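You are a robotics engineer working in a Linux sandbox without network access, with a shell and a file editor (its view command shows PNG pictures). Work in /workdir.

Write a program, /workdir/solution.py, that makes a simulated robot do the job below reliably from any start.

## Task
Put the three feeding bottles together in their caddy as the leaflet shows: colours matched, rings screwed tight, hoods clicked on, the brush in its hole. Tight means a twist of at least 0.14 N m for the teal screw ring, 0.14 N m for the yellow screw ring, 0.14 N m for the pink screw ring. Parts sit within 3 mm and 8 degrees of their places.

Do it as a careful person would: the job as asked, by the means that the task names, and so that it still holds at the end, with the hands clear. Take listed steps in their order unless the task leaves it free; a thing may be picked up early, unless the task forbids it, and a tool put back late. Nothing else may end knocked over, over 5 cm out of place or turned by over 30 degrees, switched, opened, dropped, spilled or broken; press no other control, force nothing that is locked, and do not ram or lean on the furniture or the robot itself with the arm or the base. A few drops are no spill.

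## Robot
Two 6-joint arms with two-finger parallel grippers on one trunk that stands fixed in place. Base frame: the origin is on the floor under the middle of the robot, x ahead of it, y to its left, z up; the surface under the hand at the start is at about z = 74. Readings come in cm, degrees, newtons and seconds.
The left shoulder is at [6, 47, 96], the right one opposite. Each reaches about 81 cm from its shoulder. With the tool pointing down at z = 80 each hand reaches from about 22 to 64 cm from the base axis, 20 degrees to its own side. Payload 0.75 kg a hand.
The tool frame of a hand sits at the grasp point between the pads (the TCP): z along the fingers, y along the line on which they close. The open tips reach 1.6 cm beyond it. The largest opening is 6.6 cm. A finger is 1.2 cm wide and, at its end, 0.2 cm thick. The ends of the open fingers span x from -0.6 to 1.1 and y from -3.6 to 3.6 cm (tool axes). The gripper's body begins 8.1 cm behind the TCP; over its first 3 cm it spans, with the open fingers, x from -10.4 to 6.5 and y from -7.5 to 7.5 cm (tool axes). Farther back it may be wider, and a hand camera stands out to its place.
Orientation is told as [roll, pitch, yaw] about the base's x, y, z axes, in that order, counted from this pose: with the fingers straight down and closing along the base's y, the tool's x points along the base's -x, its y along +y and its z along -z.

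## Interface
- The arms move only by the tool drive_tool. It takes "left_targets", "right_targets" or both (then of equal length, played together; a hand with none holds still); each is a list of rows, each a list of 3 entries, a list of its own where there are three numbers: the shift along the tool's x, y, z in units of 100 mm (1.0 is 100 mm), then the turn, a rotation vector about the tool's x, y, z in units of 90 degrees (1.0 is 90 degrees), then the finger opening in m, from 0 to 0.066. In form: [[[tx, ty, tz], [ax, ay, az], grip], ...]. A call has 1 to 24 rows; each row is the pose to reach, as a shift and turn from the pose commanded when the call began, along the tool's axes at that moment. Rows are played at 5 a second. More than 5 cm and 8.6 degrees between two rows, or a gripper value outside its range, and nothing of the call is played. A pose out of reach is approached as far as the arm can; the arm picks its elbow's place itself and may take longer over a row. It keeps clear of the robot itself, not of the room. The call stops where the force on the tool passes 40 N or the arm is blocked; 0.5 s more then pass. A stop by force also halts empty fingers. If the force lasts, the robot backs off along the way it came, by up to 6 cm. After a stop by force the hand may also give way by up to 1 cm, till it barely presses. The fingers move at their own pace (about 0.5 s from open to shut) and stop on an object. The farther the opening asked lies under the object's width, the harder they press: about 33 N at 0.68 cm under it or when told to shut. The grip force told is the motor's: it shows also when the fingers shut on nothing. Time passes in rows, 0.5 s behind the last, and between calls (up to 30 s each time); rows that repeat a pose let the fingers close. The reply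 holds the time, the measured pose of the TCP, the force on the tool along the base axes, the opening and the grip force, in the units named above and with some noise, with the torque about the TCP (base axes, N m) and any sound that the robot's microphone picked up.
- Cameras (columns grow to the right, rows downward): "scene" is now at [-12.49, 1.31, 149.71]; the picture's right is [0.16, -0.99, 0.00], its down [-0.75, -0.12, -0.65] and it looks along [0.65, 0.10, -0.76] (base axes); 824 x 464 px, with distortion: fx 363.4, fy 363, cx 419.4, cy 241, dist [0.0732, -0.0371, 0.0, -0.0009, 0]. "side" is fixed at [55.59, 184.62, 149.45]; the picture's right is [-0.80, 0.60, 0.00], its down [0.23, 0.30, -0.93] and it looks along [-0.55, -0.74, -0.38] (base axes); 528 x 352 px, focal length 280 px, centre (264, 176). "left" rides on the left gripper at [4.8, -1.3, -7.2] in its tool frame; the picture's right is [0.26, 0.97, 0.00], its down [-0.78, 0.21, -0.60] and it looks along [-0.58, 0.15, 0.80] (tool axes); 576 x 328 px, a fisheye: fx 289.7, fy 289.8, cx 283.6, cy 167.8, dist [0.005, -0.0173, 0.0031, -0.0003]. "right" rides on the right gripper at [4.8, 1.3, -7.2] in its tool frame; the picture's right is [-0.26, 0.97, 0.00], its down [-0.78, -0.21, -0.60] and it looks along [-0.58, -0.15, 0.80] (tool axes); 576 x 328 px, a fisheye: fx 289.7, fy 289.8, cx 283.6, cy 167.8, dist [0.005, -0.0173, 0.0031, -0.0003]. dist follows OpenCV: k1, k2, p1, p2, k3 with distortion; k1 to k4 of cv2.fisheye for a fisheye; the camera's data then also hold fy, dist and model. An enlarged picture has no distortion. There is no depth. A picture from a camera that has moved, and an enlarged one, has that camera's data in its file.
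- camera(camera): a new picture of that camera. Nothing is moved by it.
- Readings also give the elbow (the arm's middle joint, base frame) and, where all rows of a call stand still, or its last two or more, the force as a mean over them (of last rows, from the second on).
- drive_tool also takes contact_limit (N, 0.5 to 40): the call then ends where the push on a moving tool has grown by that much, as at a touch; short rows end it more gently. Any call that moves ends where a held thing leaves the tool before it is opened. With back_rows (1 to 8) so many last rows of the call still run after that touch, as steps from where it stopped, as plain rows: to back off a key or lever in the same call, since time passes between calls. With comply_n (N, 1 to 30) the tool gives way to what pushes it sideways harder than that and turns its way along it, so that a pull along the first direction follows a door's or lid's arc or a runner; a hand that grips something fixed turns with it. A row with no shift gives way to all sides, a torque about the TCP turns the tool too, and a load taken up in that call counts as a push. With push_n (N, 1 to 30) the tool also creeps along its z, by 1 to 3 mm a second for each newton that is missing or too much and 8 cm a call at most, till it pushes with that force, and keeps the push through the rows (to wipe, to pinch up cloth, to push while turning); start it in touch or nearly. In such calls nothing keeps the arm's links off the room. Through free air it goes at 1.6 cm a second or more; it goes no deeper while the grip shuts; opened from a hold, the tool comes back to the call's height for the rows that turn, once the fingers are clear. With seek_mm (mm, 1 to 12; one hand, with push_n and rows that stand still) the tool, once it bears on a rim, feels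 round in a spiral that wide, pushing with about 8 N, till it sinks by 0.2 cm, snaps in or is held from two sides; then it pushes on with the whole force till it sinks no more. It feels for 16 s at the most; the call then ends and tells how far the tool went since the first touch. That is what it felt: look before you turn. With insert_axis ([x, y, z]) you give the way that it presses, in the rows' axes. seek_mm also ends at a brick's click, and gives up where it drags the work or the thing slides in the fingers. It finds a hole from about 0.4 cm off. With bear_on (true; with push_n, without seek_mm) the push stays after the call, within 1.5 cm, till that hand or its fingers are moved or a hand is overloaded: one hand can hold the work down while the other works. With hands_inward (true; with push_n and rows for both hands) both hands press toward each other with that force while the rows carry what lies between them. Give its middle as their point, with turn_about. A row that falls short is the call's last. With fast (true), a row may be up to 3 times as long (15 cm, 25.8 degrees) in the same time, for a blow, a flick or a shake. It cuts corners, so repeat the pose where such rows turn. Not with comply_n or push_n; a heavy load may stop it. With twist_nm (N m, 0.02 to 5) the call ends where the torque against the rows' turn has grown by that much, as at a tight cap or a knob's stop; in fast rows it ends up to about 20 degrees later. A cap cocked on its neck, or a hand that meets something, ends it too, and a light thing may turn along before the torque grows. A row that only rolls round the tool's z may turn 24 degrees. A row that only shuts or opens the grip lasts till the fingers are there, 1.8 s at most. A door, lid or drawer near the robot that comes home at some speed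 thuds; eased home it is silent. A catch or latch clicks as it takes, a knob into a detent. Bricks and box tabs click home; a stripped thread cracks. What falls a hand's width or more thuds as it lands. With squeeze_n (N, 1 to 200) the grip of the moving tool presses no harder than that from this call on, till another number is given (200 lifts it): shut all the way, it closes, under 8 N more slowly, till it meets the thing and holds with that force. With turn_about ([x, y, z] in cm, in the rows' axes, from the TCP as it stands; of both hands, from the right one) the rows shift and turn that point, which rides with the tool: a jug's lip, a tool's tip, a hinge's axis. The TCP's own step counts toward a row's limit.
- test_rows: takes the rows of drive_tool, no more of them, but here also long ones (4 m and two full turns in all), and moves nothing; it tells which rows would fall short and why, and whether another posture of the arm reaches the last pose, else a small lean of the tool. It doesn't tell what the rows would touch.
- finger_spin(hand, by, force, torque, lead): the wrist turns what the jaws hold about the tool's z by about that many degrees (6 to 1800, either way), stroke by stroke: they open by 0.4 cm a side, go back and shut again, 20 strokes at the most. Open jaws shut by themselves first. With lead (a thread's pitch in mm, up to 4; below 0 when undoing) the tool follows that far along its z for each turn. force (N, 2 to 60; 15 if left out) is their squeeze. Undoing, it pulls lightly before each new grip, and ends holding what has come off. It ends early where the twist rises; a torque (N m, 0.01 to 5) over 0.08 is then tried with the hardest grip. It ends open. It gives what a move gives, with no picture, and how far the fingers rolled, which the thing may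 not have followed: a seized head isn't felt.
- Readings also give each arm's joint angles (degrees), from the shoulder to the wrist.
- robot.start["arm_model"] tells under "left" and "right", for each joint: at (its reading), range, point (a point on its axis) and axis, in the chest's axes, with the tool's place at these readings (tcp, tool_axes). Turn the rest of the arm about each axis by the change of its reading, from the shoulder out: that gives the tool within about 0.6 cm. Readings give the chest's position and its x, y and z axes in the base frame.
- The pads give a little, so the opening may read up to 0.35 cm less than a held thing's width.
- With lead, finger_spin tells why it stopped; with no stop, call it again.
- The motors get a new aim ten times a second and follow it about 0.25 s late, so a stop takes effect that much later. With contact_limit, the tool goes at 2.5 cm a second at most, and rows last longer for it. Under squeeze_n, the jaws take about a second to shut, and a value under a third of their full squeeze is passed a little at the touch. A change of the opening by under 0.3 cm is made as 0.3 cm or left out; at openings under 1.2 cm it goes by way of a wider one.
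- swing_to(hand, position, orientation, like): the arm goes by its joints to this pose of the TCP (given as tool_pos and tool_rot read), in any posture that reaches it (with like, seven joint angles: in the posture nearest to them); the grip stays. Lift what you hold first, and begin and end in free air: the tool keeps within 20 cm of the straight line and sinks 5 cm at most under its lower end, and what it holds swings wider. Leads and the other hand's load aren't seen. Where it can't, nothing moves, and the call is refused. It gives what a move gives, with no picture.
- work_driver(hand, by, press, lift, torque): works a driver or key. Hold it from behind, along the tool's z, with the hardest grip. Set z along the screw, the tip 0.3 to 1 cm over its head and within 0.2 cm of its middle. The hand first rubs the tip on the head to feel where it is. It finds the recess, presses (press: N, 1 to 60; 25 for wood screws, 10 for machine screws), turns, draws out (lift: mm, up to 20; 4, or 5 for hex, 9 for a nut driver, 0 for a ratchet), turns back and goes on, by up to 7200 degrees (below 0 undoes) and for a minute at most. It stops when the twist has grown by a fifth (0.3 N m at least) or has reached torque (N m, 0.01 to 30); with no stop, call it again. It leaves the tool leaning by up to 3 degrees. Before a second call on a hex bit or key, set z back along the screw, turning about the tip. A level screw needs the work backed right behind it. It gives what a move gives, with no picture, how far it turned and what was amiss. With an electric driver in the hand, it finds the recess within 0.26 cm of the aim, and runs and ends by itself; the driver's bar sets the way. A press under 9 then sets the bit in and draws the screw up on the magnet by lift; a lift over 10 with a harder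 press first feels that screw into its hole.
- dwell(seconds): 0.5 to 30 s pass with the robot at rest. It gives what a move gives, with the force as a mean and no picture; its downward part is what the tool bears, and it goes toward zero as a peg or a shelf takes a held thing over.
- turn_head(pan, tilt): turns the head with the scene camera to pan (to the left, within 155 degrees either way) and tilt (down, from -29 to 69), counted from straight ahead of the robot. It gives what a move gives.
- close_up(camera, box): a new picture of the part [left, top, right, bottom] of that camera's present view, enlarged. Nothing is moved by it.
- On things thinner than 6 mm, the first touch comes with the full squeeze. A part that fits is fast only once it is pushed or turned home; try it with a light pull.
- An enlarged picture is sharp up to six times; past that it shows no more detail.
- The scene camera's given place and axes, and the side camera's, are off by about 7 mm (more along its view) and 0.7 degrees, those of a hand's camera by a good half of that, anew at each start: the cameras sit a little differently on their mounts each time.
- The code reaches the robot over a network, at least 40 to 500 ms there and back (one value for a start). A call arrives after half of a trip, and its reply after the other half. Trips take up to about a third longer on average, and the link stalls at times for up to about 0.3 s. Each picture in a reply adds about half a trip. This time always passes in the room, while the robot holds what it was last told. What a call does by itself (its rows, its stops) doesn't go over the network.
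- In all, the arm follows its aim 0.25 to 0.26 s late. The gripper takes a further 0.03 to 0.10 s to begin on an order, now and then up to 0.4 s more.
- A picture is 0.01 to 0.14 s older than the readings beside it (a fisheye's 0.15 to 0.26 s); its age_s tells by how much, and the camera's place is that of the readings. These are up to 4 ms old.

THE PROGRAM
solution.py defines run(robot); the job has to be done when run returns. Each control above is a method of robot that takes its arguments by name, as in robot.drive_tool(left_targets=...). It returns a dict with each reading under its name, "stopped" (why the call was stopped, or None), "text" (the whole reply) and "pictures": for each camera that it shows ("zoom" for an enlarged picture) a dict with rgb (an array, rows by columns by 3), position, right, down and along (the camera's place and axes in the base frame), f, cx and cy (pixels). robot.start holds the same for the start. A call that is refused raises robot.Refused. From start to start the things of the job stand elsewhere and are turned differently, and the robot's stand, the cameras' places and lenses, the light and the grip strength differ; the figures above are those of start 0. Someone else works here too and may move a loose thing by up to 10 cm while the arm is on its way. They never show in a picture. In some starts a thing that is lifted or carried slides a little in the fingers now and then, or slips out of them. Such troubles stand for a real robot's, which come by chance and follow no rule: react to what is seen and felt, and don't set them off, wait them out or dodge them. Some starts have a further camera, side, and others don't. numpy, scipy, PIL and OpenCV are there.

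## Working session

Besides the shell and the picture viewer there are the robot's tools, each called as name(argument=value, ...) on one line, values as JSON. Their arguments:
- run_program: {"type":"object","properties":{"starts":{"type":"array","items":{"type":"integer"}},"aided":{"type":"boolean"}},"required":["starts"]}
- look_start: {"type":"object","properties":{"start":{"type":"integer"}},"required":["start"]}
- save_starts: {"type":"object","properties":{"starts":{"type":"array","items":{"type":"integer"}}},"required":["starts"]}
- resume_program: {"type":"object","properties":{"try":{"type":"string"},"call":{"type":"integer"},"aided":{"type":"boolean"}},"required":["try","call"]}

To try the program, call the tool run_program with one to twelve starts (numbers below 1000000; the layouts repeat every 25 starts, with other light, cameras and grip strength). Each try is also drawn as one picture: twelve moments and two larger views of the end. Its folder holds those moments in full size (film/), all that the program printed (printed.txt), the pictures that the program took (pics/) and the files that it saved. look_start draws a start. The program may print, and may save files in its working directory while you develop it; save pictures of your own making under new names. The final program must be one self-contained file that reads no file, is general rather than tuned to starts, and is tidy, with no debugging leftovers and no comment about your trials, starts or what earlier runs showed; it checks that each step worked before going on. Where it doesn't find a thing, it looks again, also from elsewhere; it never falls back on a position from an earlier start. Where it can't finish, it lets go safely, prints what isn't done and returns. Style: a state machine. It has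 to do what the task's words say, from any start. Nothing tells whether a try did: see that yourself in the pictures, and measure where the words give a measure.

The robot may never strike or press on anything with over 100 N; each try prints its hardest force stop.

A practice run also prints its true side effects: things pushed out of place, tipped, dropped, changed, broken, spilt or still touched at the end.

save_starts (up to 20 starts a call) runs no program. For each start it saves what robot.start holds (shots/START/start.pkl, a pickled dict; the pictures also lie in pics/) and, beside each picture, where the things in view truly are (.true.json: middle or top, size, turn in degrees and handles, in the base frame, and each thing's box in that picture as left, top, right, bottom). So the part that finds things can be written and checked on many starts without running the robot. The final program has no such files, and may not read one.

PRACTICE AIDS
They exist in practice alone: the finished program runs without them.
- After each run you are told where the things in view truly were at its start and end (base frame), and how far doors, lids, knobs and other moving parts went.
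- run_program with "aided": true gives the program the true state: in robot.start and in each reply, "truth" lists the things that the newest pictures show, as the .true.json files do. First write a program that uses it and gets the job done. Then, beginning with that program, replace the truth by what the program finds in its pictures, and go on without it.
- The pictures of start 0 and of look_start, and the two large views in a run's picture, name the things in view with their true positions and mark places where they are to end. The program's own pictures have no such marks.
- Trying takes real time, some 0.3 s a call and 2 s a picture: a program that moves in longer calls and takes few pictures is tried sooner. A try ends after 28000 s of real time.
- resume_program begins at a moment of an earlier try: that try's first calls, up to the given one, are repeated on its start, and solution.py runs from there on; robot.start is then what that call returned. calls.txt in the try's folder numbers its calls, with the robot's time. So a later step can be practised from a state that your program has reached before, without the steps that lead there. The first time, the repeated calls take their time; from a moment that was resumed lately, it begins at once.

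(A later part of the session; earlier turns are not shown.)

```bash
cd /workdir && wc -l src/* && cat src/a_geom.py src/b_arm.py
```

```text
   127 src/a_geom.py
   206 src/b_arm.py
   316 src/c_view.py
   189 src/d_parts.py
   278 src/e_scene.py
   245 src/f_plan.py
   529 src/g_job.py
    23 src/x_base.py
    23 src/x_body.py
    80 src/x_dev.py
    72 src/x_gather.py
    20 src/x_noise.py
    24 src/x_screw.py
  2132 total
import collections
import contextlib
import copy
import functools
import itertools
import math

import cv2
import numpy as np
from scipy.ndimage import map_coordinates
from scipy.spatial.transform import Rotation

# Lengths are in cm and angles in degrees. A pose is a 4 x 4 matrix in the base frame.
UP = np.array([0.0, 0.0, 1.0])
TOOL_DOWN = np.diag([-1.0, 1.0, -1.0])
HANDS = ("left", "right")


# ---------------------------------------------------------------- geometry

def unit(v):
    v = np.asarray(v, float)
    return v / np.maximum(np.linalg.norm(v, axis=-1, keepdims=True), 1e-12)


def norm(v):
    return np.linalg.norm(v, axis=-1)


def angle(a, b):
    return np.degrees(np.arccos(np.clip(np.sum(unit(a) * unit(b), -1), -1, 1)))


def turn(vector):
    """Rotation matrix of a rotation vector."""
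    return Rotation.from_rotvec(vector, degrees=True).as_matrix()


def turn_of(matrix):
    return Rotation.from_matrix(matrix).as_rotvec(degrees=True)


def about(axis, degrees):
    """Rotation matrices about coordinate axis 0, 1 or 2."""
    a = np.radians(degrees)
    i, j = (axis + 1) % 3, (axis + 2) % 3
    m = np.zeros(np.shape(a) + (3, 3))
    m[..., axis, axis] = 1
    m[..., i, i] = m[..., j, j] = np.cos(a)
    m[..., j, i] = np.sin(a)
    m[..., i, j] = -np.sin(a)
    return m


def aligning(a, b):
    """The least rotation that takes direction a to direction b."""
    axis = np.cross(a, b)
    if norm(axis) < 1e-9:
        axis = frame_on(a)[:, 0]
    return turn(unit(axis) * angle(a, b))


def frame_on(z):
    """Some rotation matrix whose third column is z."""
    z = unit(z)
    x = unit(np.cross([0, 1, 0] if abs(z[1]) < 0.9 else [1, 0, 0], z))
    return np.c_[x, np.cross(z, x), z]


def pose(rotation=np.eye(3), position=(0, 0, 0)):
    rotation, position = np.asarray(rotation, float), np.asarray(position, float)
    m = np.zeros(np.broadcast_shapes(rotation.shape[:-2], position.shape[:-1]) + (4, 4))
    m[..., :3, :3], m[..., :3, 3], m[..., 3, 3] = rotation, position, 1
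    return m


def inverse(m):
    back = np.swapaxes(m[..., :3, :3], -1, -2)
    return pose(back, -(back @ m[..., :3, 3:])[..., 0])


def apply(m, points):
    """Points (n x 3) moved by one pose or by a stack of poses."""
    return points @ np.swapaxes(m[..., :3, :3], -1, -2) + m[..., None, :3, 3]


def shifted(m, shift):
    out = m.copy()
    out[..., :3, 3] += shift
    return out


def backed(m, distance):
    """The tool pose drawn back along its own fingers."""
    return shifted(m, -distance * m[..., :3, 2])


def nudged(m, step):
    """The pose shifted by step[:3] and turned about its origin by step[3:]."""
    return pose(turn(step[3:]) @ m[:3, :3], m[:3, 3] + step[:3])


def between(a, b, shares):
    shares = np.asarray(shares, float)[:, None]
    spin = turn_of(b[:3, :3] @ a[:3, :3].T)
    return pose(turn(shares * spin) @ a[:3, :3], a[:3, 3] + shares * (b[:3, 3] - a[:3, 3]))


def gap_between(a, b):
    """Distance and angle between two poses."""
    return norm(a[:3, 3] - b[:3, 3]), norm(turn_of(a[:3, :3].T @ b[:3, :3]))


def pointing(azimuth, tilt, roll=0.0):
    """Tool axes with the fingers tilted from straight down toward an azimuth."""
    return about(2, azimuth) @ about(1, -np.asarray(tilt)) @ TOOL_DOWN @ about(2, roll)


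def gauss_newton(residuals, x, rounds, step=1e-3):
    """Least squares by numeric derivatives; gives the solution and its information matrix."""
    x = np.array(x, float)
    for _ in range(rounds):
        r = residuals(x)
        jac = np.array([residuals(x + step * e) - r for e in np.eye(len(x))]).T / step
        info = jac.T @ jac
        x -= np.linalg.solve(info + 1e-9 * np.eye(len(x)), jac.T @ r)
    return x, info


# ---------------------------------------------------------------- the arms

JOINTS = [0, 1, 3, 4, 5, 6]
FULL_OPENING = 6.6
# Calibration of an arm: joint offsets, shift and tilt of its foot, shift and turn of its camera.
CALIBRATION_SPREAD = np.array([1, 1, 1, 2.5, 2.5, 3] + [0.2] * 3 + [0.35] * 2 + [0.35] * 3 + [0.35] * 3)
JOINT_STIFFNESS = np.array([1.4, 4.6, 3.9, 0.95, 0.95, 0.17])  # N m a degree


class Setback(Exception):
    """A step did not work; the state machine decides how to go on."""


class Arm:
    """One arm: its kinematics, its calibration and its moves, all in true poses."""

    def __init__(self, robot, name):
        self.robot, self.name = robot, name
        model = robot.start["arm_model"][name]
        point = np.array(model["point"])
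        at = np.array(model["at"])[JOINTS]
        chest = np.round(robot.start["chest position"], 1)
        self.side = np.sign(point[1, 1])
        self.mirror = np.array([-self.side, 1, 1, -self.side, 1, -self.side])
        self.limits = np.array(model["range"])[JOINTS]
        self.shoulder = point[1] + chest
        self.upper = norm(point[3] - point[1])
        self.fore = norm(point[5] - point[3])
        self.hand = norm(model["tcp"] - point[5])
        out, _, up = (point[3] - point[1]) @ about(2, at[0] * self.mirror[0])
        self.bend = math.degrees(math.atan2(out, up)) - at[1]
        tool = self.forward(at)
        self.mount = inverse(tool) @ picture_pose(robot.start["pictures"][name])
        self.calibration = np.zeros(len(CALIBRATION_SPREAD))
        self.white = np.ones(3)
        self.opening = FULL_OPENING
        self.lead = np.zeros(6)
        self.aim = None
        self.heard = ""
        self.note(robot.start)

    # -- kinematics of the readings

    def links(self, q):
        """Elbow, wrist and tool axes for joint angles."""
        a = np.asarray(q, float) * self.mirror
        waist = about(2, a[..., 0])
        elbow = self.shoulder + self.upper * (waist @ about(1, a[..., 1] + self.bend))[..., 2]
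        forearm = waist @ about(1, a[..., 1] + a[..., 2])
        axes = forearm @ about(2, a[..., 3]) @ about(1, a[..., 4]) @ about(2, a[..., 5])
        return elbow, elbow + self.fore * forearm[..., 2], axes

    def forward(self, q):
        _, wrist, axes = self.links(q)
        return pose(axes, wrist + self.hand * axes[..., 2])

    def backward(self, tool):
        """Joint angles with the elbow up, and the reach that the wrist has to spare."""
        w = tool[..., :3, 3] - self.hand * tool[..., :3, 2] - self.shoulder
        far = norm(w)
        inner = np.arccos(np.clip((self.upper ** 2 + far ** 2 - self.fore ** 2)
                                  / (2 * self.upper * far), -1, 1))
        outer = np.arccos(np.clip((far ** 2 - self.upper ** 2 - self.fore ** 2)
                                  / (2 * self.upper * self.fore), -1, 1))
        waist = np.degrees(np.arctan2(w[..., 1], w[..., 0]))
        lean = np.degrees(np.arctan2(norm(w[..., :2]), w[..., 2]) - inner) - self.bend
        elbow = np.degrees(outer) + self.bend
        m = np.swapaxes(about(2, waist) @ about(1, lean + elbow), -1, -2) @ tool[..., :3, :3]
        wrist = np.degrees([np.arctan2(m[..., 1, 2], m[..., 0, 2]),
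                            np.arccos(np.clip(m[..., 2, 2], -1, 1)),
                            np.arctan2(m[..., 2, 1], -m[..., 2, 0])])
        return np.stack([waist, lean, elbow, *wrist], -1) * self.mirror, self.upper + self.fore - far

    # -- kinematics of the true poses

    def tool_at(self, q, calibration=None):
        c = self.calibration if calibration is None else calibration
        return self.foot(c) @ self.forward(q + c[:6])

    def foot(self, c):
        tilt = about(0, c[9]) @ about(1, c[10])
        return pose(tilt, self.shoulder + c[6:9] - tilt @ self.shoulder)

    def camera_mount(self, calibration=None):
        c = self.calibration if calibration is None else calibration
        return nudged(self.mount, c[11:])

    def joints_for(self, tool):
        q, spare = self.backward(inverse(self.foot(self.calibration)) @ tool)
        return q - self.calibration[:6], spare

    def ease(self, tool):
        """Reach to spare at a pose; below zero where a joint is near its stop or the wrist is straight."""
        q, spare = self.joints_for(tool)
        room = (np.minimum(q - self.limits[:, 0], self.limits[:, 1] - q) - [5, 1, 24, 50, 5, 6]).min(-1)
        return np.minimum(spare - 0.6, np.minimum(room, q[..., 4] - 12) / 3)

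    @property
    def tool(self):
        return self.tool_at(self.q)

    # -- readings

    def note(self, reply):
        """Take in a reply; the finer position reading sharpens the rounded joint angles."""
        q = np.array(reply[self.name + "_joint angles"], float)[JOINTS]
        places = self.forward(q + np.r_[np.zeros((1, 6)), 0.01 * np.eye(6)])[:, :3, 3]
        slope = (places[1:] - places[0]).T / 0.01
        miss = reply[self.name + "_tool_pos"] - places[0]
        self.q = q + slope.T @ np.linalg.solve(slope @ slope.T + 0.02 * np.eye(3), miss)
        self.gap = reply[self.name + "_finger_gap"]
        self.reply = reply
        self.heard += str(reply.get("heard", ""))

    # -- moves

    def slack(self, q):
        """How far each joint sags behind its aim, and half the width of its friction band."""
        elbow, wrist, axes = self.links(q)
        load = (0.075 * norm((elbow - self.shoulder)[:2]) + 0.125 * norm((wrist - self.shoulder)[:2])
                + 0.7 * norm(axes[:2, 2]))
        return (np.array([0, 0.16 * load - 0.05, 0.55, 0, 0.05, 0]),
                np.array([0.15, 0.105 * load, 0.3, 0.15, 0.15, 0.18]))

    def wind_up(self, q, press):
        """How far the aims must lie beyond the joints for the tool to press straight down with a force."""
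        heights = self.forward(q + np.r_[np.zeros((1, 6)), 0.01 * np.eye(6)])[:, 2, 3] / 100
        return -press * (heights[1:] - heights[0]) / math.radians(0.01) / JOINT_STIFFNESS

    def send(self, aims, opening=None, **options):
        """Drive through joint aims; gives the reason if the robot stopped on the way."""
        self.opening = self.opening if opening is None else opening
        for first in range(0, len(aims), 24):
            chunk = np.asarray(aims[first:first + 24])
            steps = inverse(self.forward(self.aim)) @ self.forward(chunk)
            rows = [[(s[:3, 3] / 10).tolist(), (turn_of(s[:3, :3]) / 90).tolist(), self.opening / 100]
                    for s in steps]
            reply = self.robot.drive_tool(**{self.name + "_targets": rows}, **options)
            self.note(reply)
            self.aim = chunk[-1]
            stopped = reply["stopped"] or ("out of reach" in reply["text"] and "out of reach")
            if stopped:
                self.aim, self.lead = self.q, np.zeros(6)
                with contextlib.suppress(self.robot.Refused):
                    self.swing(self.tool)
                return stopped
        return None

    def follow(self, path, opening=None, press=0.0, **options):
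        """Drive along joint angles, leading each joint by its sag and friction, and pressing down by so many N."""
        aims, last = [], self.q
        for q, force in zip(path, np.broadcast_to(press, len(path))):
            sag, band = self.slack(q)
            moving = abs(q - last) > 0.03
            self.lead = np.where(moving, np.sign(q - last), self.lead)
            last = np.where(moving, q, last)
            aims.append(q - sag + self.lead * band + self.wind_up(q, force))
        return self.send(aims, opening, **options)

    def joint_path(self, start, goal, pace=1.0):
        """Joint angles from start to goal, spaced as rows, with a gentle start and end."""
        tools = self.forward(np.linspace(start, goal, 9))
        length, spin = np.max([gap_between(a, b) for a, b in zip(tools, tools[1:])], 0) * 8
        count = int(max(length / 3.0, spin / 5.5) / pace) + 1
        shares = np.r_[0.4, np.arange(1, count + 1) - 0.1, count + 0.45, count + 0.7] / (count + 0.7)
        return start + shares[:, None] * (goal - start)

    def line(self, goal, pace=1.0, start=None):
        """Joint angles along a straight line of the tool, pace cm a row."""
        start = self.tool if start is None else start
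        length, spin = gap_between(start, goal)
        count = int(max(length / pace, spin / min(4 * pace, 5))) + 1
        return self.joints_for(between(start, goal, np.arange(1, count + 1) / count))[0]

    def settle(self, goal, within=0.07, tries=6, height=0.15):
        """Correct until the tool stands at the goal; gives the distance that remains sideways."""
        for attempt in range(tries + 1):
            tool = self.tool
            miss = goal[:3, 3] - tool[:3, 3]
            skew = gap_between(tool, goal)[1]
            if attempt == tries or (norm(miss[:2]) < within and abs(miss[2]) < height and skew < 1.0):
                return norm(miss[:2])
            want = self.joints_for(goal if skew > 0.7 else pose(tool[:3, :3], goal[:3, 3]))[0]
            sag, band = self.slack(want)
            way, lead = np.sign(want - self.q), self.aim + sag - self.q
            moving = abs(want - self.q) > np.array([0.025, 0.05, 0.05, 0.1, 0.1, 0.1])
            self.lead = np.where(moving, way, self.lead)
            aim = want - sag + way * np.clip(way * lead, 0.9 * band, 2.0 * band + 0.3)
            self.send([np.where(moving, aim, self.aim)])

    def swing(self, goal):
        """Go to a pose by the robot's own joint move, which also tells the aim afresh."""
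        q = self.joints_for(goal)[0]
        aim = q - self.slack(q)[0]
        tool = self.forward(aim)
        angles = Rotation.from_matrix(tool[:3, :3] @ TOOL_DOWN).as_euler("xyz", degrees=True)
        self.note(self.robot.swing_to(hand=self.name, position=tool[:3, 3].tolist(),
                                      orientation=angles.tolist(), like=np.insert(aim, 2, 0).tolist()))
        self.aim, self.lead = aim, np.zeros(6)

    def grip(self, opening, **options):
        """Set the fingers and wait for them."""
        self.send([self.aim] * 4, opening, **options)
        return self.gap
```

```bash
cd /workdir && cat src/c_view.py src/d_parts.py
```

```text
# ---------------------------------------------------------------- pictures

def picture_pose(picture):
    u, _, v = np.linalg.svd(np.c_[picture["right"], picture["down"], picture["along"]])
    return pose(u @ v, picture["position"])


def lens_pixels(lens, points):
    """Pixels of points in a camera's own axes."""
    x, y, z = np.moveaxis(points, -1, 0)
    if "dist" in lens:
        r = np.maximum(np.hypot(x, y), 1e-9)
        theta = np.arctan2(r, z)
        scale = theta * np.polyval([*lens["dist"][3::-1], 1], np.minimum(theta, 1.4) ** 2) / r
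    else:
        scale = 1 / np.maximum(z, 0.3)
    return np.stack([lens["cx"] + lens["f"] * scale * x, lens["cy"] + lens["f"] * scale * y], -1)


# The corners of the finger on the +y side, in tool axes, with the jaws shut.
FINGER = np.array([[x, y, z] for z, xs, ys in ((1.6, (-0.5, 0.85), (0, 0.25)), (-2.5, (-2.3, 2.2), (0.3, 2.2)),
                                              (-4.6, (-3.0, 2.6), (0.5, 2.7))) for x in xs for y in ys])


class View:
    """An enlarged, undistorted picture from a hand camera."""

    def __init__(self, arm, picture):
        self.arm, self.rgb = arm, picture["rgb"]
        self.lens = {key: picture[key] for key in ("f", "cx", "cy")}
        self.q = arm.backward(picture_pose(picture) @ inverse(arm.mount))[0]
        self.gap = arm.gap
        self.outlines = {}
        self.update()

    def hsv(self):
        balanced = (self.rgb / (255 * self.arm.white)).astype(np.float32)
        return cv2.split(cv2.cvtColor(cv2.GaussianBlur(balanced, (0, 0), 0.8), cv2.COLOR_RGB2HSV))

    def blind(self):
        """Where the hand's own fingers hide the view."""
        mask = np.zeros(self.rgb.shape[:2], np.uint8)
        for side in (1, -1):
            corners = (FINGER[:, None] + ball([0, self.gap / 2, 0], 0.2)).reshape(-1, 3) * [1, side, 1]
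            pixels = np.clip(self.pixels(apply(self.tool, corners)), -3e4, 3e4)
            cv2.fillConvexPoly(mask, cv2.convexHull(pixels.astype(np.int32)), 1)
        return mask > 0

    def readable(self):
        """Where there is light enough to tell a colour."""
        return ~self.blind & (self.hsv[2] > 0.13)

    def masks(self):
        """Where each colour shows."""
        hue, saturation, _ = self.hsv

        def within(low, high, least):
            return (hue > low) & (hue < high) & (saturation > least) & self.readable

        def cleaned(mask):
            return cv2.morphologyEx(mask.astype(np.uint8), cv2.MORPH_OPEN, np.ones((3, 3))) > 0

        warm, golden = within(27, 62, 0.3), hue + 35 * saturation > 63
        orange = cleaned(within(8, 29, 0.5) & (hue < 9 + 28 * saturation))
        tan = cleaned(warm & ~golden & ~orange)
        return {"teal": cleaned(within(150, 192, 0.3)), "pink": cleaned(within(315, 358, 0.24)),
                "yellow": cleaned(warm & ~tan & ~orange & (saturation > 0.38)), "tan": tan, "orange": orange,
                "purple": cleaned(within(232, 285, 0.18))}

    def sharp(self):
        """Where the colour changes abruptly, away from the fingers."""
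        smooth = cv2.GaussianBlur(self.rgb.astype(np.float32), (0, 0), 1.2)
        change = norm(np.concatenate([cv2.Sobel(smooth, -1, 1, 0), cv2.Sobel(smooth, -1, 0, 1)], -1)) / 8
        near_fingers = cv2.dilate(self.blind.astype(np.uint8), np.ones((5, 5))) > 0
        return (change > 1.5 + 0.015 * norm(smooth)) & ~near_fingers

    def outline(self, mask):
        """The places between the pixels where the patches of a mask end at a sharp edge."""
        if id(mask) not in self.outlines:
            whole = filled(mask)
            across = np.argwhere((whole[:, 1:] != whole[:, :-1]) & self.sharp[:, 1:]) + [0, 0.5]
            down = np.argwhere((whole[1:] != whole[:-1]) & self.sharp[1:]) + [0.5, 0]
            self.outlines[id(mask)] = mask, np.vstack([across, down])[:, ::-1]
        return self.outlines[id(mask)][1]

    def update(self):
        """Take the camera's pose from the arm's present calibration."""
        self.tool = self.arm.tool_at(self.q)
        self.camera = self.tool @ self.arm.camera_mount()
        self.eye = self.camera[:3, 3]

    def pixels(self, points, camera=None):
        camera = self.camera if camera is None else camera
        return lens_pixels(self.lens, (points - camera[:3, 3]) @ camera[:3, :3])

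    def rays(self, pixels):
        flat = (np.asarray(pixels, float) - [self.lens["cx"], self.lens["cy"]]) / self.lens["f"]
        return unit(np.concatenate([flat, np.ones_like(flat[..., :1])], -1) @ self.camera[:3, :3].T)

    def on_level(self, pixels, height):
        rays = self.rays(pixels)
        return self.eye + rays * (height - self.eye[2]) / np.minimum(rays[..., 2:], -1e-3)

    def inside(self, pixels, border=0):
        size = np.array(self.rgb.shape[1::-1])
        return np.all((pixels >= border) & (pixels <= size - 1 - border), -1)

    def shows(self, mask, pixels):
        """The mask at these pixels; false outside the picture."""
        at = np.clip(np.round(pixels), 0, np.array(mask.shape[::-1]) - 1).astype(int)
        return mask[at[..., 1], at[..., 0]] & self.inside(pixels)

    @staticmethod
    def sample(image, pixels):
        return map_coordinates(image, [pixels[..., 1], pixels[..., 0]], order=1, mode="nearest")


def photograph(arm, points, margin=6):
    """A picture of the part of the hand camera's view that holds the points."""
    whole = arm.robot.start["pictures"][arm.name]
    camera = arm.tool @ arm.camera_mount()
    pixels = lens_pixels(whole, (points - camera[:3, 3]) @ camera[:3, :3])
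    size = np.array(whole["rgb"].shape[1::-1])
    low = np.clip(pixels.min(0) - margin, 0, size - 50)
    high = np.clip(pixels.max(0) + margin, low + 50, size)
    reply = arm.robot.close_up(camera=arm.name, box=[int(v) for v in (*low, *high)])
    return View(arm, reply["pictures"]["zoom"])


def looking_at(arm, target, distance, azimuth, tilt, roll=0.0):
    """The tool pose that shows a target just beyond the finger tips, at that distance."""
    axes = pointing(azimuth, tilt, roll)
    sight = unit([-0.27, 0.07 * arm.side, 1])
    return pose(axes, target - axes @ (arm.mount[:3, 3] + distance * sight))


def filled(mask):
    """The mask with its holes closed."""
    outlines, _ = cv2.findContours(mask.astype(np.uint8), cv2.RETR_EXTERNAL, cv2.CHAIN_APPROX_SIMPLE)
    return cv2.drawContours(np.zeros(mask.shape, np.uint8), outlines, -1, 1, -1) > 0


def ball(centre, radius):
    return np.asarray(centre) + radius * unit([p for p in itertools.product((-1, 0, 1), repeat=3) if any(p)])


# ---------------------------------------------------------------- the caddy

# In the caddy's axes: origin on its top at the middle hole, x away from the dots, y along the row.
HOLE_PITCH, HOLE_RADIUS = 8.5, 2.757
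DOT_X, DOT_RADIUS = -3.983, 0.79
BRUSH_HOLE_Y, BRUSH_HOLE_RADIUS = -15.1, 0.652
CADDY_LOW, CADDY_HIGH = np.array([-5.31, -17.51, -3.0]), np.array([4.12, 12.9, 0.0])
DOTS = np.array([[DOT_X, i * HOLE_PITCH, 0] for i in (1, 0, -1)])
CADDY_CORNERS = np.array([[x, y, 0] for x, y in ((CADDY_LOW[0], CADDY_LOW[1]), (CADDY_LOW[0], CADDY_HIGH[1]),
                                                 (CADDY_HIGH[0], CADDY_HIGH[1]), (CADDY_HIGH[0], CADDY_LOW[1]))])
COLOURS = ("teal", "yellow", "pink")


def caddy_outline():
    """Points on the edges of the caddy's white top, and their directions into the white."""
    points, inward = [], []
    circles = [([0, dot[1], 0], HOLE_RADIUS, 32) for dot in DOTS] + [(dot, DOT_RADIUS, 20) for dot in DOTS]
    for centre, radius, count in circles + [([0, BRUSH_HOLE_Y, 0], BRUSH_HOLE_RADIUS, 16)]:
        out = about(2, np.arange(count) * 360 / count)[:, :, 0]
        points.append(centre + radius * out)
        inward.append(out)
    for a, b in zip(CADDY_CORNERS, np.roll(CADDY_CORNERS, -1, 0)):
        shares = np.linspace(0.03, 0.97, int(2 * norm(b - a)))[:, None]
        points.append(a + shares * (b - a))
        inward.append(np.tile(unit(np.cross(b - a, UP)), (len(shares), 1)))
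    return np.vstack(points), np.vstack(inward)


CADDY_EDGES, CADDY_INWARD = caddy_outline()


def coloured_dots(view):
    """Round coloured patches on white, as (colour, pixel, area)."""
    hue, saturation, _ = view.hsv
    found = []
    for colour, middle in zip(COLOURS, (172, 47, 338)):
        mask = (abs((hue - middle + 180) % 360 - 180) < 22) & (saturation > 0.27)
        count, labels, stats, centres = cv2.connectedComponentsWithStats(mask.astype(np.uint8))
        for i in range(1, count):
            if 30 < stats[i, 4] < 5000:
                patch = (labels == i).astype(np.uint8)
                rim = cv2.dilate(patch, np.ones((9, 9))) > cv2.dilate(patch, np.ones((5, 5)))
                if np.median(saturation[rim]) < 0.24:
                    found.append((colour, centres[i], stats[i, 4]))
    return found


def row_of_dots(view, height, radius, pitch):
    """Three evenly spaced dots of the three colours: the row's pose, its colours from the left, its places."""
    dots = []
    for colour, pixel, area in coloured_dots(view):
        place = view.on_level(pixel, height)
        across, down = view.on_level(pixel + np.eye(2), height) - place
        if 0.5 < area * norm(np.cross(across, down)) / (math.pi * radius ** 2) < 2.2:
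            dots.append((colour, place))
    best, least = None, 0.29 * pitch
    for row in itertools.permutations(dots, 3):
        a, b, c = (place for _, place in row)
        if len({colour for colour, _ in row}) == 3 and a[1] > c[1]:
            error = abs(norm(a - c) / 2 - pitch) + 1.5 * norm(a + c - 2 * b)
            if error < least:
                along = unit(a - c)
                axes = np.c_[np.cross(along, UP), along, UP]
                best, least = (pose(axes, b), [colour for colour, _ in row], np.array([a, b, c])), error
    return best


def camera_by_caddy(view, camera, reach=(14, 8, 4, 2)):
    """Refine a camera pose, given in the caddy's axes, on the caddy's edges.

    Gives the pose and the information on it, or None where the edges do not fit."""
    white = view.rgb.min(2).astype(np.float32)
    for width in reach:
        at = view.pixels(CADDY_EDGES, camera)
        along = unit(view.pixels(CADDY_EDGES + 0.01 * np.cross(CADDY_INWARD, UP), camera) - at)
        normal = along[:, ::-1] * [1, -1]
        normal *= np.sign(np.sum((view.pixels(CADDY_EDGES + 0.01 * CADDY_INWARD, camera) - at) * normal, 1))[:, None]
        offsets = np.arange(-width - 2, width + 2.1, 0.5)
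        lines = at[:, None] + offsets[:, None] * normal[:, None]
        shade = sum(view.sample(white, lines + k * along[:, None]) for k in (-1, 0, 1)) / 3
        seen = view.inside(lines).all(1)
        if seen.sum() < 100:
            return None
        level = np.median(shade[seen, -1])
        rise = (shade[:, 3:-2] - shade[:, :-5]) * (shade[:, 5:] > 0.88 * level)
        seen &= rise.max(1) > 0.04 * level
        edge = at + (offsets[0] + 0.75 + 0.5 * peak_of(shade[:, 3:-2] - shade[:, :-5], rise.argmax(1)))[:, None] * normal
        if seen.sum() < 100:
            return None

        def misses(step):
            return np.sum((view.pixels(CADDY_EDGES[seen], nudged(camera, step)) - edge[seen]) * normal[seen], 1)

        step = np.zeros(6)
        for _ in range(3):
            weight = 1 / np.hypot(misses(step) / (0.2 * width), 1)
            step, info = gauss_newton(lambda s: weight * misses(s), step, 1)
        miss = abs(misses(step))
        camera = nudged(camera, step)
    return (camera, info) if np.median(miss) < 0.35 and (miss < 0.6).sum() > 130 else None


def peak_of(rows, index):
    """The place of each row's peak near its index, between the samples."""
    index = np.clip(index, 1, rows.shape[1] - 2)
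    a, b, c = (rows[np.arange(len(rows)), index + k] for k in (-1, 0, 1))
    return index + np.clip(0.5 * (a - c) / np.minimum(a - 2 * b + c, -1e-6), -1, 1)


def sight_caddy(view, top):
    """Find the caddy in a picture: the camera's pose in the caddy's axes, its information, the colours."""
    rough = row_of_dots(view, top, DOT_RADIUS, HOLE_PITCH)
    if rough is None:
        return None
    row, colours, places = rough
    camera, pixels = shifted(inverse(row) @ view.camera, DOTS[1]), view.pixels(places)
    step, _ = gauss_newton(lambda s: np.r_[(view.pixels(DOTS, nudged(camera, s)) - pixels).ravel(),
                                           s[:3] / 3, s[3:] / 3], np.zeros(6), 4)
    fit = camera_by_caddy(view, nudged(camera, step))
    return fit and (*fit, colours)


def white_of(view, camera):
    """The camera's colour cast, from the caddy's white top."""
    pixels = view.pixels(CADDY_EDGES + 0.3 * CADDY_INWARD, camera)
    colours = np.stack([view.sample(view.rgb[..., i].astype(float), pixels[view.shows(~view.blind, pixels)])
                        for i in range(3)], -1)
    return np.median(colours / np.maximum(colours[:, 1:2], 1), 0)


def calibrate(arms, sightings, caddy):
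    """Fit the arms' calibrations and the caddy's pose to sightings (view, camera in caddy, information)."""
    size = len(CALIBRATION_SPREAD)
    model_noise = np.diag([0.035] * 3 + [0.05] * 3) ** 2
    weights = [np.linalg.cholesky(np.linalg.inv(0.3 * np.linalg.inv(info) + model_noise)).T
               for _, _, info in sightings]
    spread = np.r_[20, 20, 0.4, 10, np.tile(CALIBRATION_SPREAD, len(arms))]

    def placed(x):
        return nudged(caddy, np.r_[x[:3], 0, 0, x[3]])

    def misses(x):
        out = []
        for i, arm in enumerate(arms):
            own = [k for k, s in enumerate(sightings) if s[0].arm is arm]
            if own:
                c = x[4 + i * size:4 + (i + 1) * size]
                told = (inverse(placed(x)) @ arm.tool_at(np.array([sightings[k][0].q for k in own]), c)
                        @ arm.camera_mount(c))
                seen = np.array([sightings[k][1] for k in own])
                steps = np.c_[told[:, :3, 3] - seen[:, :3, 3],
                              turn_of(told[:, :3, :3] @ np.swapaxes(seen[:, :3, :3], 1, 2))]
                out += [weights[k] @ step for k, step in zip(own, steps)]
        return np.array(out)

    x = np.r_[np.zeros(4), np.concatenate([arm.calibration for arm in arms])]
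    trust = np.ones((len(sightings), 1))
    for _ in range(5):
        x, _ = gauss_newton(lambda v: np.r_[(trust * misses(v)).ravel(), v / spread], x, 1)
        trust = 1 / np.hypot(norm(misses(x)) / 4, 1)[:, None]
    for i, arm in enumerate(arms):
        arm.calibration = x[4 + i * size:4 + (i + 1) * size]
    return placed(x), norm(misses(x))


# ---------------------------------------------------------------- the parts

class Shape:
    """A solid of revolution about z, given by its outline of (radius, height) points."""

    STEP, FLOOR = 0.05, -8.0

    def __init__(self, outline):
        self.outline = a = np.array(outline, float)
        self.width = a[:, 0].max()
        self.centre = np.array([0, 0, (a[:, 1].min() + a[:, 1].max()) / 2])
        self.radius = norm(a - self.centre[1:]).max()
        grid = np.stack(np.meshgrid(np.arange(0, 11, self.STEP), np.arange(self.FLOOR, 20, self.STEP)), -1)
        least, inside = np.full(grid.shape[:2], np.inf), np.zeros(grid.shape[:2], bool)
        for p, q in zip(a, np.roll(a, -1, 0)):
            if p[0] > 0 or q[0] > 0:
                share = np.clip((grid - p) @ (q - p) / ((q - p) @ (q - p)), 0, 1)
                least = np.minimum(least, norm(grid - p - share[..., None] * (q - p)))
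            if p[1] != q[1]:
                share = (grid[..., 1] + 1e-6 - p[1]) / (q[1] - p[1])
                inside ^= (share >= 0) & (share < 1) & (grid[..., 0] < p[0] + share * (q[0] - p[0]))
        self.table = np.where(inside, -least, least).astype(np.float32)

    def distance(self, points):
        """Signed distance of points in the shape's own axes."""
        at = [(points[..., 2] - self.FLOOR) / self.STEP, np.hypot(points[..., 0], points[..., 1]) / self.STEP]
        return map_coordinates(self.table, at, order=1, mode="nearest", prefilter=False)

    def graze(self, eyes, rays, step=0.16):
        """How near each ray passes (below zero: through it), where, and the normal there; in own axes."""
        eyes = np.broadcast_to(eyes, rays.shape)
        depth = np.sum((self.centre - eyes) * rays, -1)
        rows = np.arange(len(rays))
        for offsets in (np.arange(-self.radius, self.radius + step, step), np.linspace(-step, step, 9)):
            depths = depth[:, None] + offsets
            d = self.distance(eyes[:, None] + depths[..., None] * rays[:, None])
            depth = depths[rows, d.argmin(1)]
        touch = eyes + depth[:, None] * rays
        across = unit(np.cross(rays, [0.31, 0.52, 0.79]))
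        normal = sum(way * (self.distance(touch + 0.03 * way) - self.distance(touch - 0.03 * way))[:, None] / 0.06
                     for way in (across, np.cross(rays, across)))
        return d.min(1), touch, normal

    def skin(self, spacing):
        """Points spread over the surface."""
        points = []
        for p, q in zip(self.outline, self.outline[1:]):
            for r, z in np.linspace(p, q, int(norm(q - p) / spacing) + 1, endpoint=False):
                count = int(2 * math.pi * r / spacing) + 1
                points.append(about(2, np.arange(count) * 360 / count)[:, :, 0] * r + [0, 0, z])
        return np.vstack(points)


class Sleeve:
    """The coloured cup round a bottle's foot. Only its outside shows; the clear wall bleaches the rest."""

    width, low, high = 2.725, 0.05, 4.62
    centre = np.array([0, 0, (low + high) / 2])
    radius = math.hypot(width, (high - low) / 2)

    def graze(self, eyes, rays, step=None):
        eyes = np.broadcast_to(eyes, rays.shape)
        level = np.maximum(norm(rays[:, :2]), 1e-3)
        nearest = eyes - rays * (np.sum(eyes[:, :2] * rays[:, :2], 1) / level ** 2)[:, None]
        aside = norm(nearest[:, :2])
        chord = rays * (np.sqrt(np.maximum(self.width ** 2 - aside ** 2, 0)) / level)[:, None]
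        entry, leaving = nearest - chord, nearest + chord
        by_bottom = (eyes[:, 2] < self.low) & (entry[:, 2] < self.centre[2])
        entry = np.where(by_bottom[:, None], leaving, entry)
        entry[by_bottom, 2] = np.minimum(entry[by_bottom, 2], self.centre[2] - 0.01)
        outward = unit(entry * [1, 1, 0])
        rim = unit(np.cross(rays, np.cross(UP, outward)))
        rim = rim * np.sign(rim[:, 2:] * (entry[:, 2:] - self.centre[2]))
        end = np.where(entry[:, 2] > self.centre[2], self.high, self.low)
        over = (entry[:, 2] - end) * rim[:, 2]
        at_rim = (over > aside - self.width)[:, None]
        return (np.maximum(over, aside - self.width),
                np.where(at_rim, self.width * outward + end[:, None] * UP, nearest),
                np.where(at_rim, rim, unit(nearest * [1, 1, 0])))


OUTLINES = {
    "bottle": [(0, 0), (2.5, 0), (2.7, 0.2), (2.7, 8.2), (2.1, 9.3), (2.1, 10.8), (1.7, 10.8), (1.7, 9.2),
               (2.4, 8.0), (2.4, 0.3), (0, 0.3)],
    "vent": [(0, 0), (0.3, 0), (0.4, 0.12), (0.4, 5.4), (1.45, 5.4), (1.65, 5.7), (1.65, 6.2), (2.0, 6.2),
             (2.0, 6.5), (1.06, 6.5), (1.06, 7.28), (0.9, 7.5), (0, 7.5)],
    "teat": [(0, 0), (2.02, 0), (2.02, 0.3), (1.5, 0.33), (1.515, 1.4), (1.43, 1.66), (0.66, 2.48), (0.55, 2.69),
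             (0.52, 3.17), (0.6, 3.57), (0.57, 3.75), (0.3, 4.02), (0, 4.02)],
    "ring": [(2.15, 0), (2.52, 0), (2.585, 0.08), (2.59, 1.88), (2.51, 2.02), (2.21, 2.02), (2.21, 2.62),
             (2.13, 2.71), (1.545, 2.72), (1.55, 2.3), (2.0, 2.3), (2.15, 1.9)],
    "hood": [(0, 0), (2.5, 0), (2.565, 0.04), (2.565, 2.96), (2.1, 3.86), (1.88, 4.13), (1.64, 4.24), (0, 4.24)],
    "brush": [(0, 0), (0.45, 0), (0.6, 0.2), (0.6, 6.6), (0.3, 7.5), (0.15, 8.2), (1.0, 8.3), (1.0, 10.2),
              (0.4, 11.8), (0, 11.8)],
}
BODIES = {kind: Shape(outline) for kind, outline in OUTLINES.items()}
SOLID_BOTTLE = Shape(OUTLINES["bottle"][:6] + [(0, 10.8)])
PAINTED = dict(BODIES, bottle=Sleeve(), brush=Shape(OUTLINES["brush"][:5] + [(0, 7.5)]))
PAINTS = {"bottle": COLOURS, "vent": ["purple"] * 3, "teat": ["tan"] * 3, "ring": COLOURS, "hood": COLOURS,
          "brush": ["orange"]}
SKINS = {kind: shape.skin(0.6) for kind, shape in BODIES.items()}
# The ways in which a part can rest on a level top: the angle of its axis from the vertical.
RESTS = {"bottle": (0, 90), "vent": (75, 0), "teat": (0, 113), "ring": (0, 180, 90), "hood": (0, 180, 90),
         "brush": (0, 88)}


def resting(kind, place, tilt, azimuth=0.0):
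    """The pose of a part that rests with its middle over a place on a level top."""
    axes = about(2, azimuth) @ about(1, tilt)
    middle = axes @ BODIES[kind].centre
    return pose(axes, np.asarray(place) - [middle[0], middle[1], (SKINS[kind] @ axes[2]).min()])


def fit_shape(shape, start, eyes, rays, scales, spread=(3, 3, 3, 30, 30, 30)):
    """Move a shape till the rays graze it; spread tells how far it may lie from its start.

    All outlines may lie a pixel or so too far in or out. Gives the pose and the share of the rays that fit."""
    middle = pose(position=shape.centre)
    first = at = start @ middle
    stiffness = np.diag(np.r_[spread, 0.001] ** -2)
    for scale in scales:
        axes = at[:3, :3]
        own_eyes, own_rays = (eyes - at[:3, 3]) @ axes + shape.centre, rays @ axes
        miss, touch, normal = shape.graze(own_eyes, own_rays, max(0.12, min(scale, 0.3)))
        slope = np.c_[normal @ axes.T, np.radians(np.cross(touch - shape.centre, normal)) @ axes.T,
                      norm(touch - own_eyes)]
        weight = 60 / len(rays) / scale ** 2 / (1 + (miss / scale) ** 2) ** 2
        drift = np.r_[at[:3, 3] - first[:3, 3], turn_of(axes @ first[:3, :3].T), 0]
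        at = nudged(at, np.linalg.solve(slope.T @ (weight[:, None] * slope) + stiffness,
                                        slope.T @ (weight * miss) - stiffness @ drift)[:6])
    return at @ inverse(middle), np.mean(1 / (1 + (miss / scale) ** 2))


def edge_rays(views, masks, centre, radius, most):
    """Eyes and rays of the masks' outlines that pass near a point."""
    eyes, rays = [np.zeros((0, 3))], [np.zeros((0, 3))]
    for view, mask in zip(views, masks):
        found = view.rays(view.outline(mask))
        found = found[(norm(np.cross(centre - view.eye, found)) < radius) & (found @ (centre - view.eye) > 0)]
        rays.append(found[np.random.default_rng(0).permutation(len(found))[:most]])
        eyes.append(np.tile(view.eye, (len(rays[-1]), 1)))
    return np.vstack(eyes), np.vstack(rays)


def middle_of(kind, place):
    return apply(place, PAINTED[kind].centre[None])[0]


def passing(shape, place, eye, rays, within=0.7):
    """For each ray: how near it passes a placed shape, and at what depth."""
    centre = apply(place, shape.centre[None])[0] - eye
    miss, depth = norm(np.cross(centre, rays)) - shape.radius, rays @ centre
    near = (miss < within) & (depth > 0)
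    miss[~near] = np.maximum(miss[~near], within)
    if near.any():
        own_eye = (eye - place[:3, 3]) @ place[:3, :3]
        miss[near], touch, _ = shape.graze(own_eye, rays[near] @ place[:3, :3], 0.25)
        depth[near] = norm(touch - own_eye)
    return miss, depth


def refined(kind, place, views, masks, spread, scales=(0.4, 0.25, 0.15, 0.1, 0.07, 0.05, 0.05)):
    """A part's pose fitted to the outlines near it, and the share of them that fits."""
    shape = PAINTED[kind]
    eyes, rays = edge_rays(views, masks, middle_of(kind, place), shape.radius + 0.3 + 2 * scales[0],
                           60 + 240 // len(views))
    return fit_shape(shape, place, eyes, rays, scales, spread) if len(rays) > 15 else (place, 0.0)


def right_way_round(kind, place, views):
    """A lying bottle's sleeve looks much alike both ways round; the clear body tells which is right."""
    if kind != "bottle" or abs(place[2, 2]) > 0.7:
        return place
    heights = np.linspace(5.0, 10.6, 28)
    widths = np.interp(heights, [8.2, 9.3], [2.7, 2.05])

    def evidence(bottle):
        steps, line = [], apply(bottle, heights[:, None] * UP)
        for view in views:
            across = unit(np.cross(bottle[:3, 2], line - view.eye))
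            for side in (1, -1):
                offsets = side * (widths[:, None] + np.linspace(-0.3, 0.2, 9))
                pixels = view.pixels(line[:, None] + offsets[..., None] * across[:, None])
                shades = view.sample(view.hsv[2], pixels)[view.shows(~view.blind, pixels).all(1)]
                steps += list(abs(shades[:, 2:] - shades[:, :-2]).max(1))
        return np.percentile(steps, 40) if len(steps) > 10 else 0.012

    return max((place, place @ pose(about(0, 180), [0, 0, Sleeve.low + Sleeve.high])), key=evidence)
```

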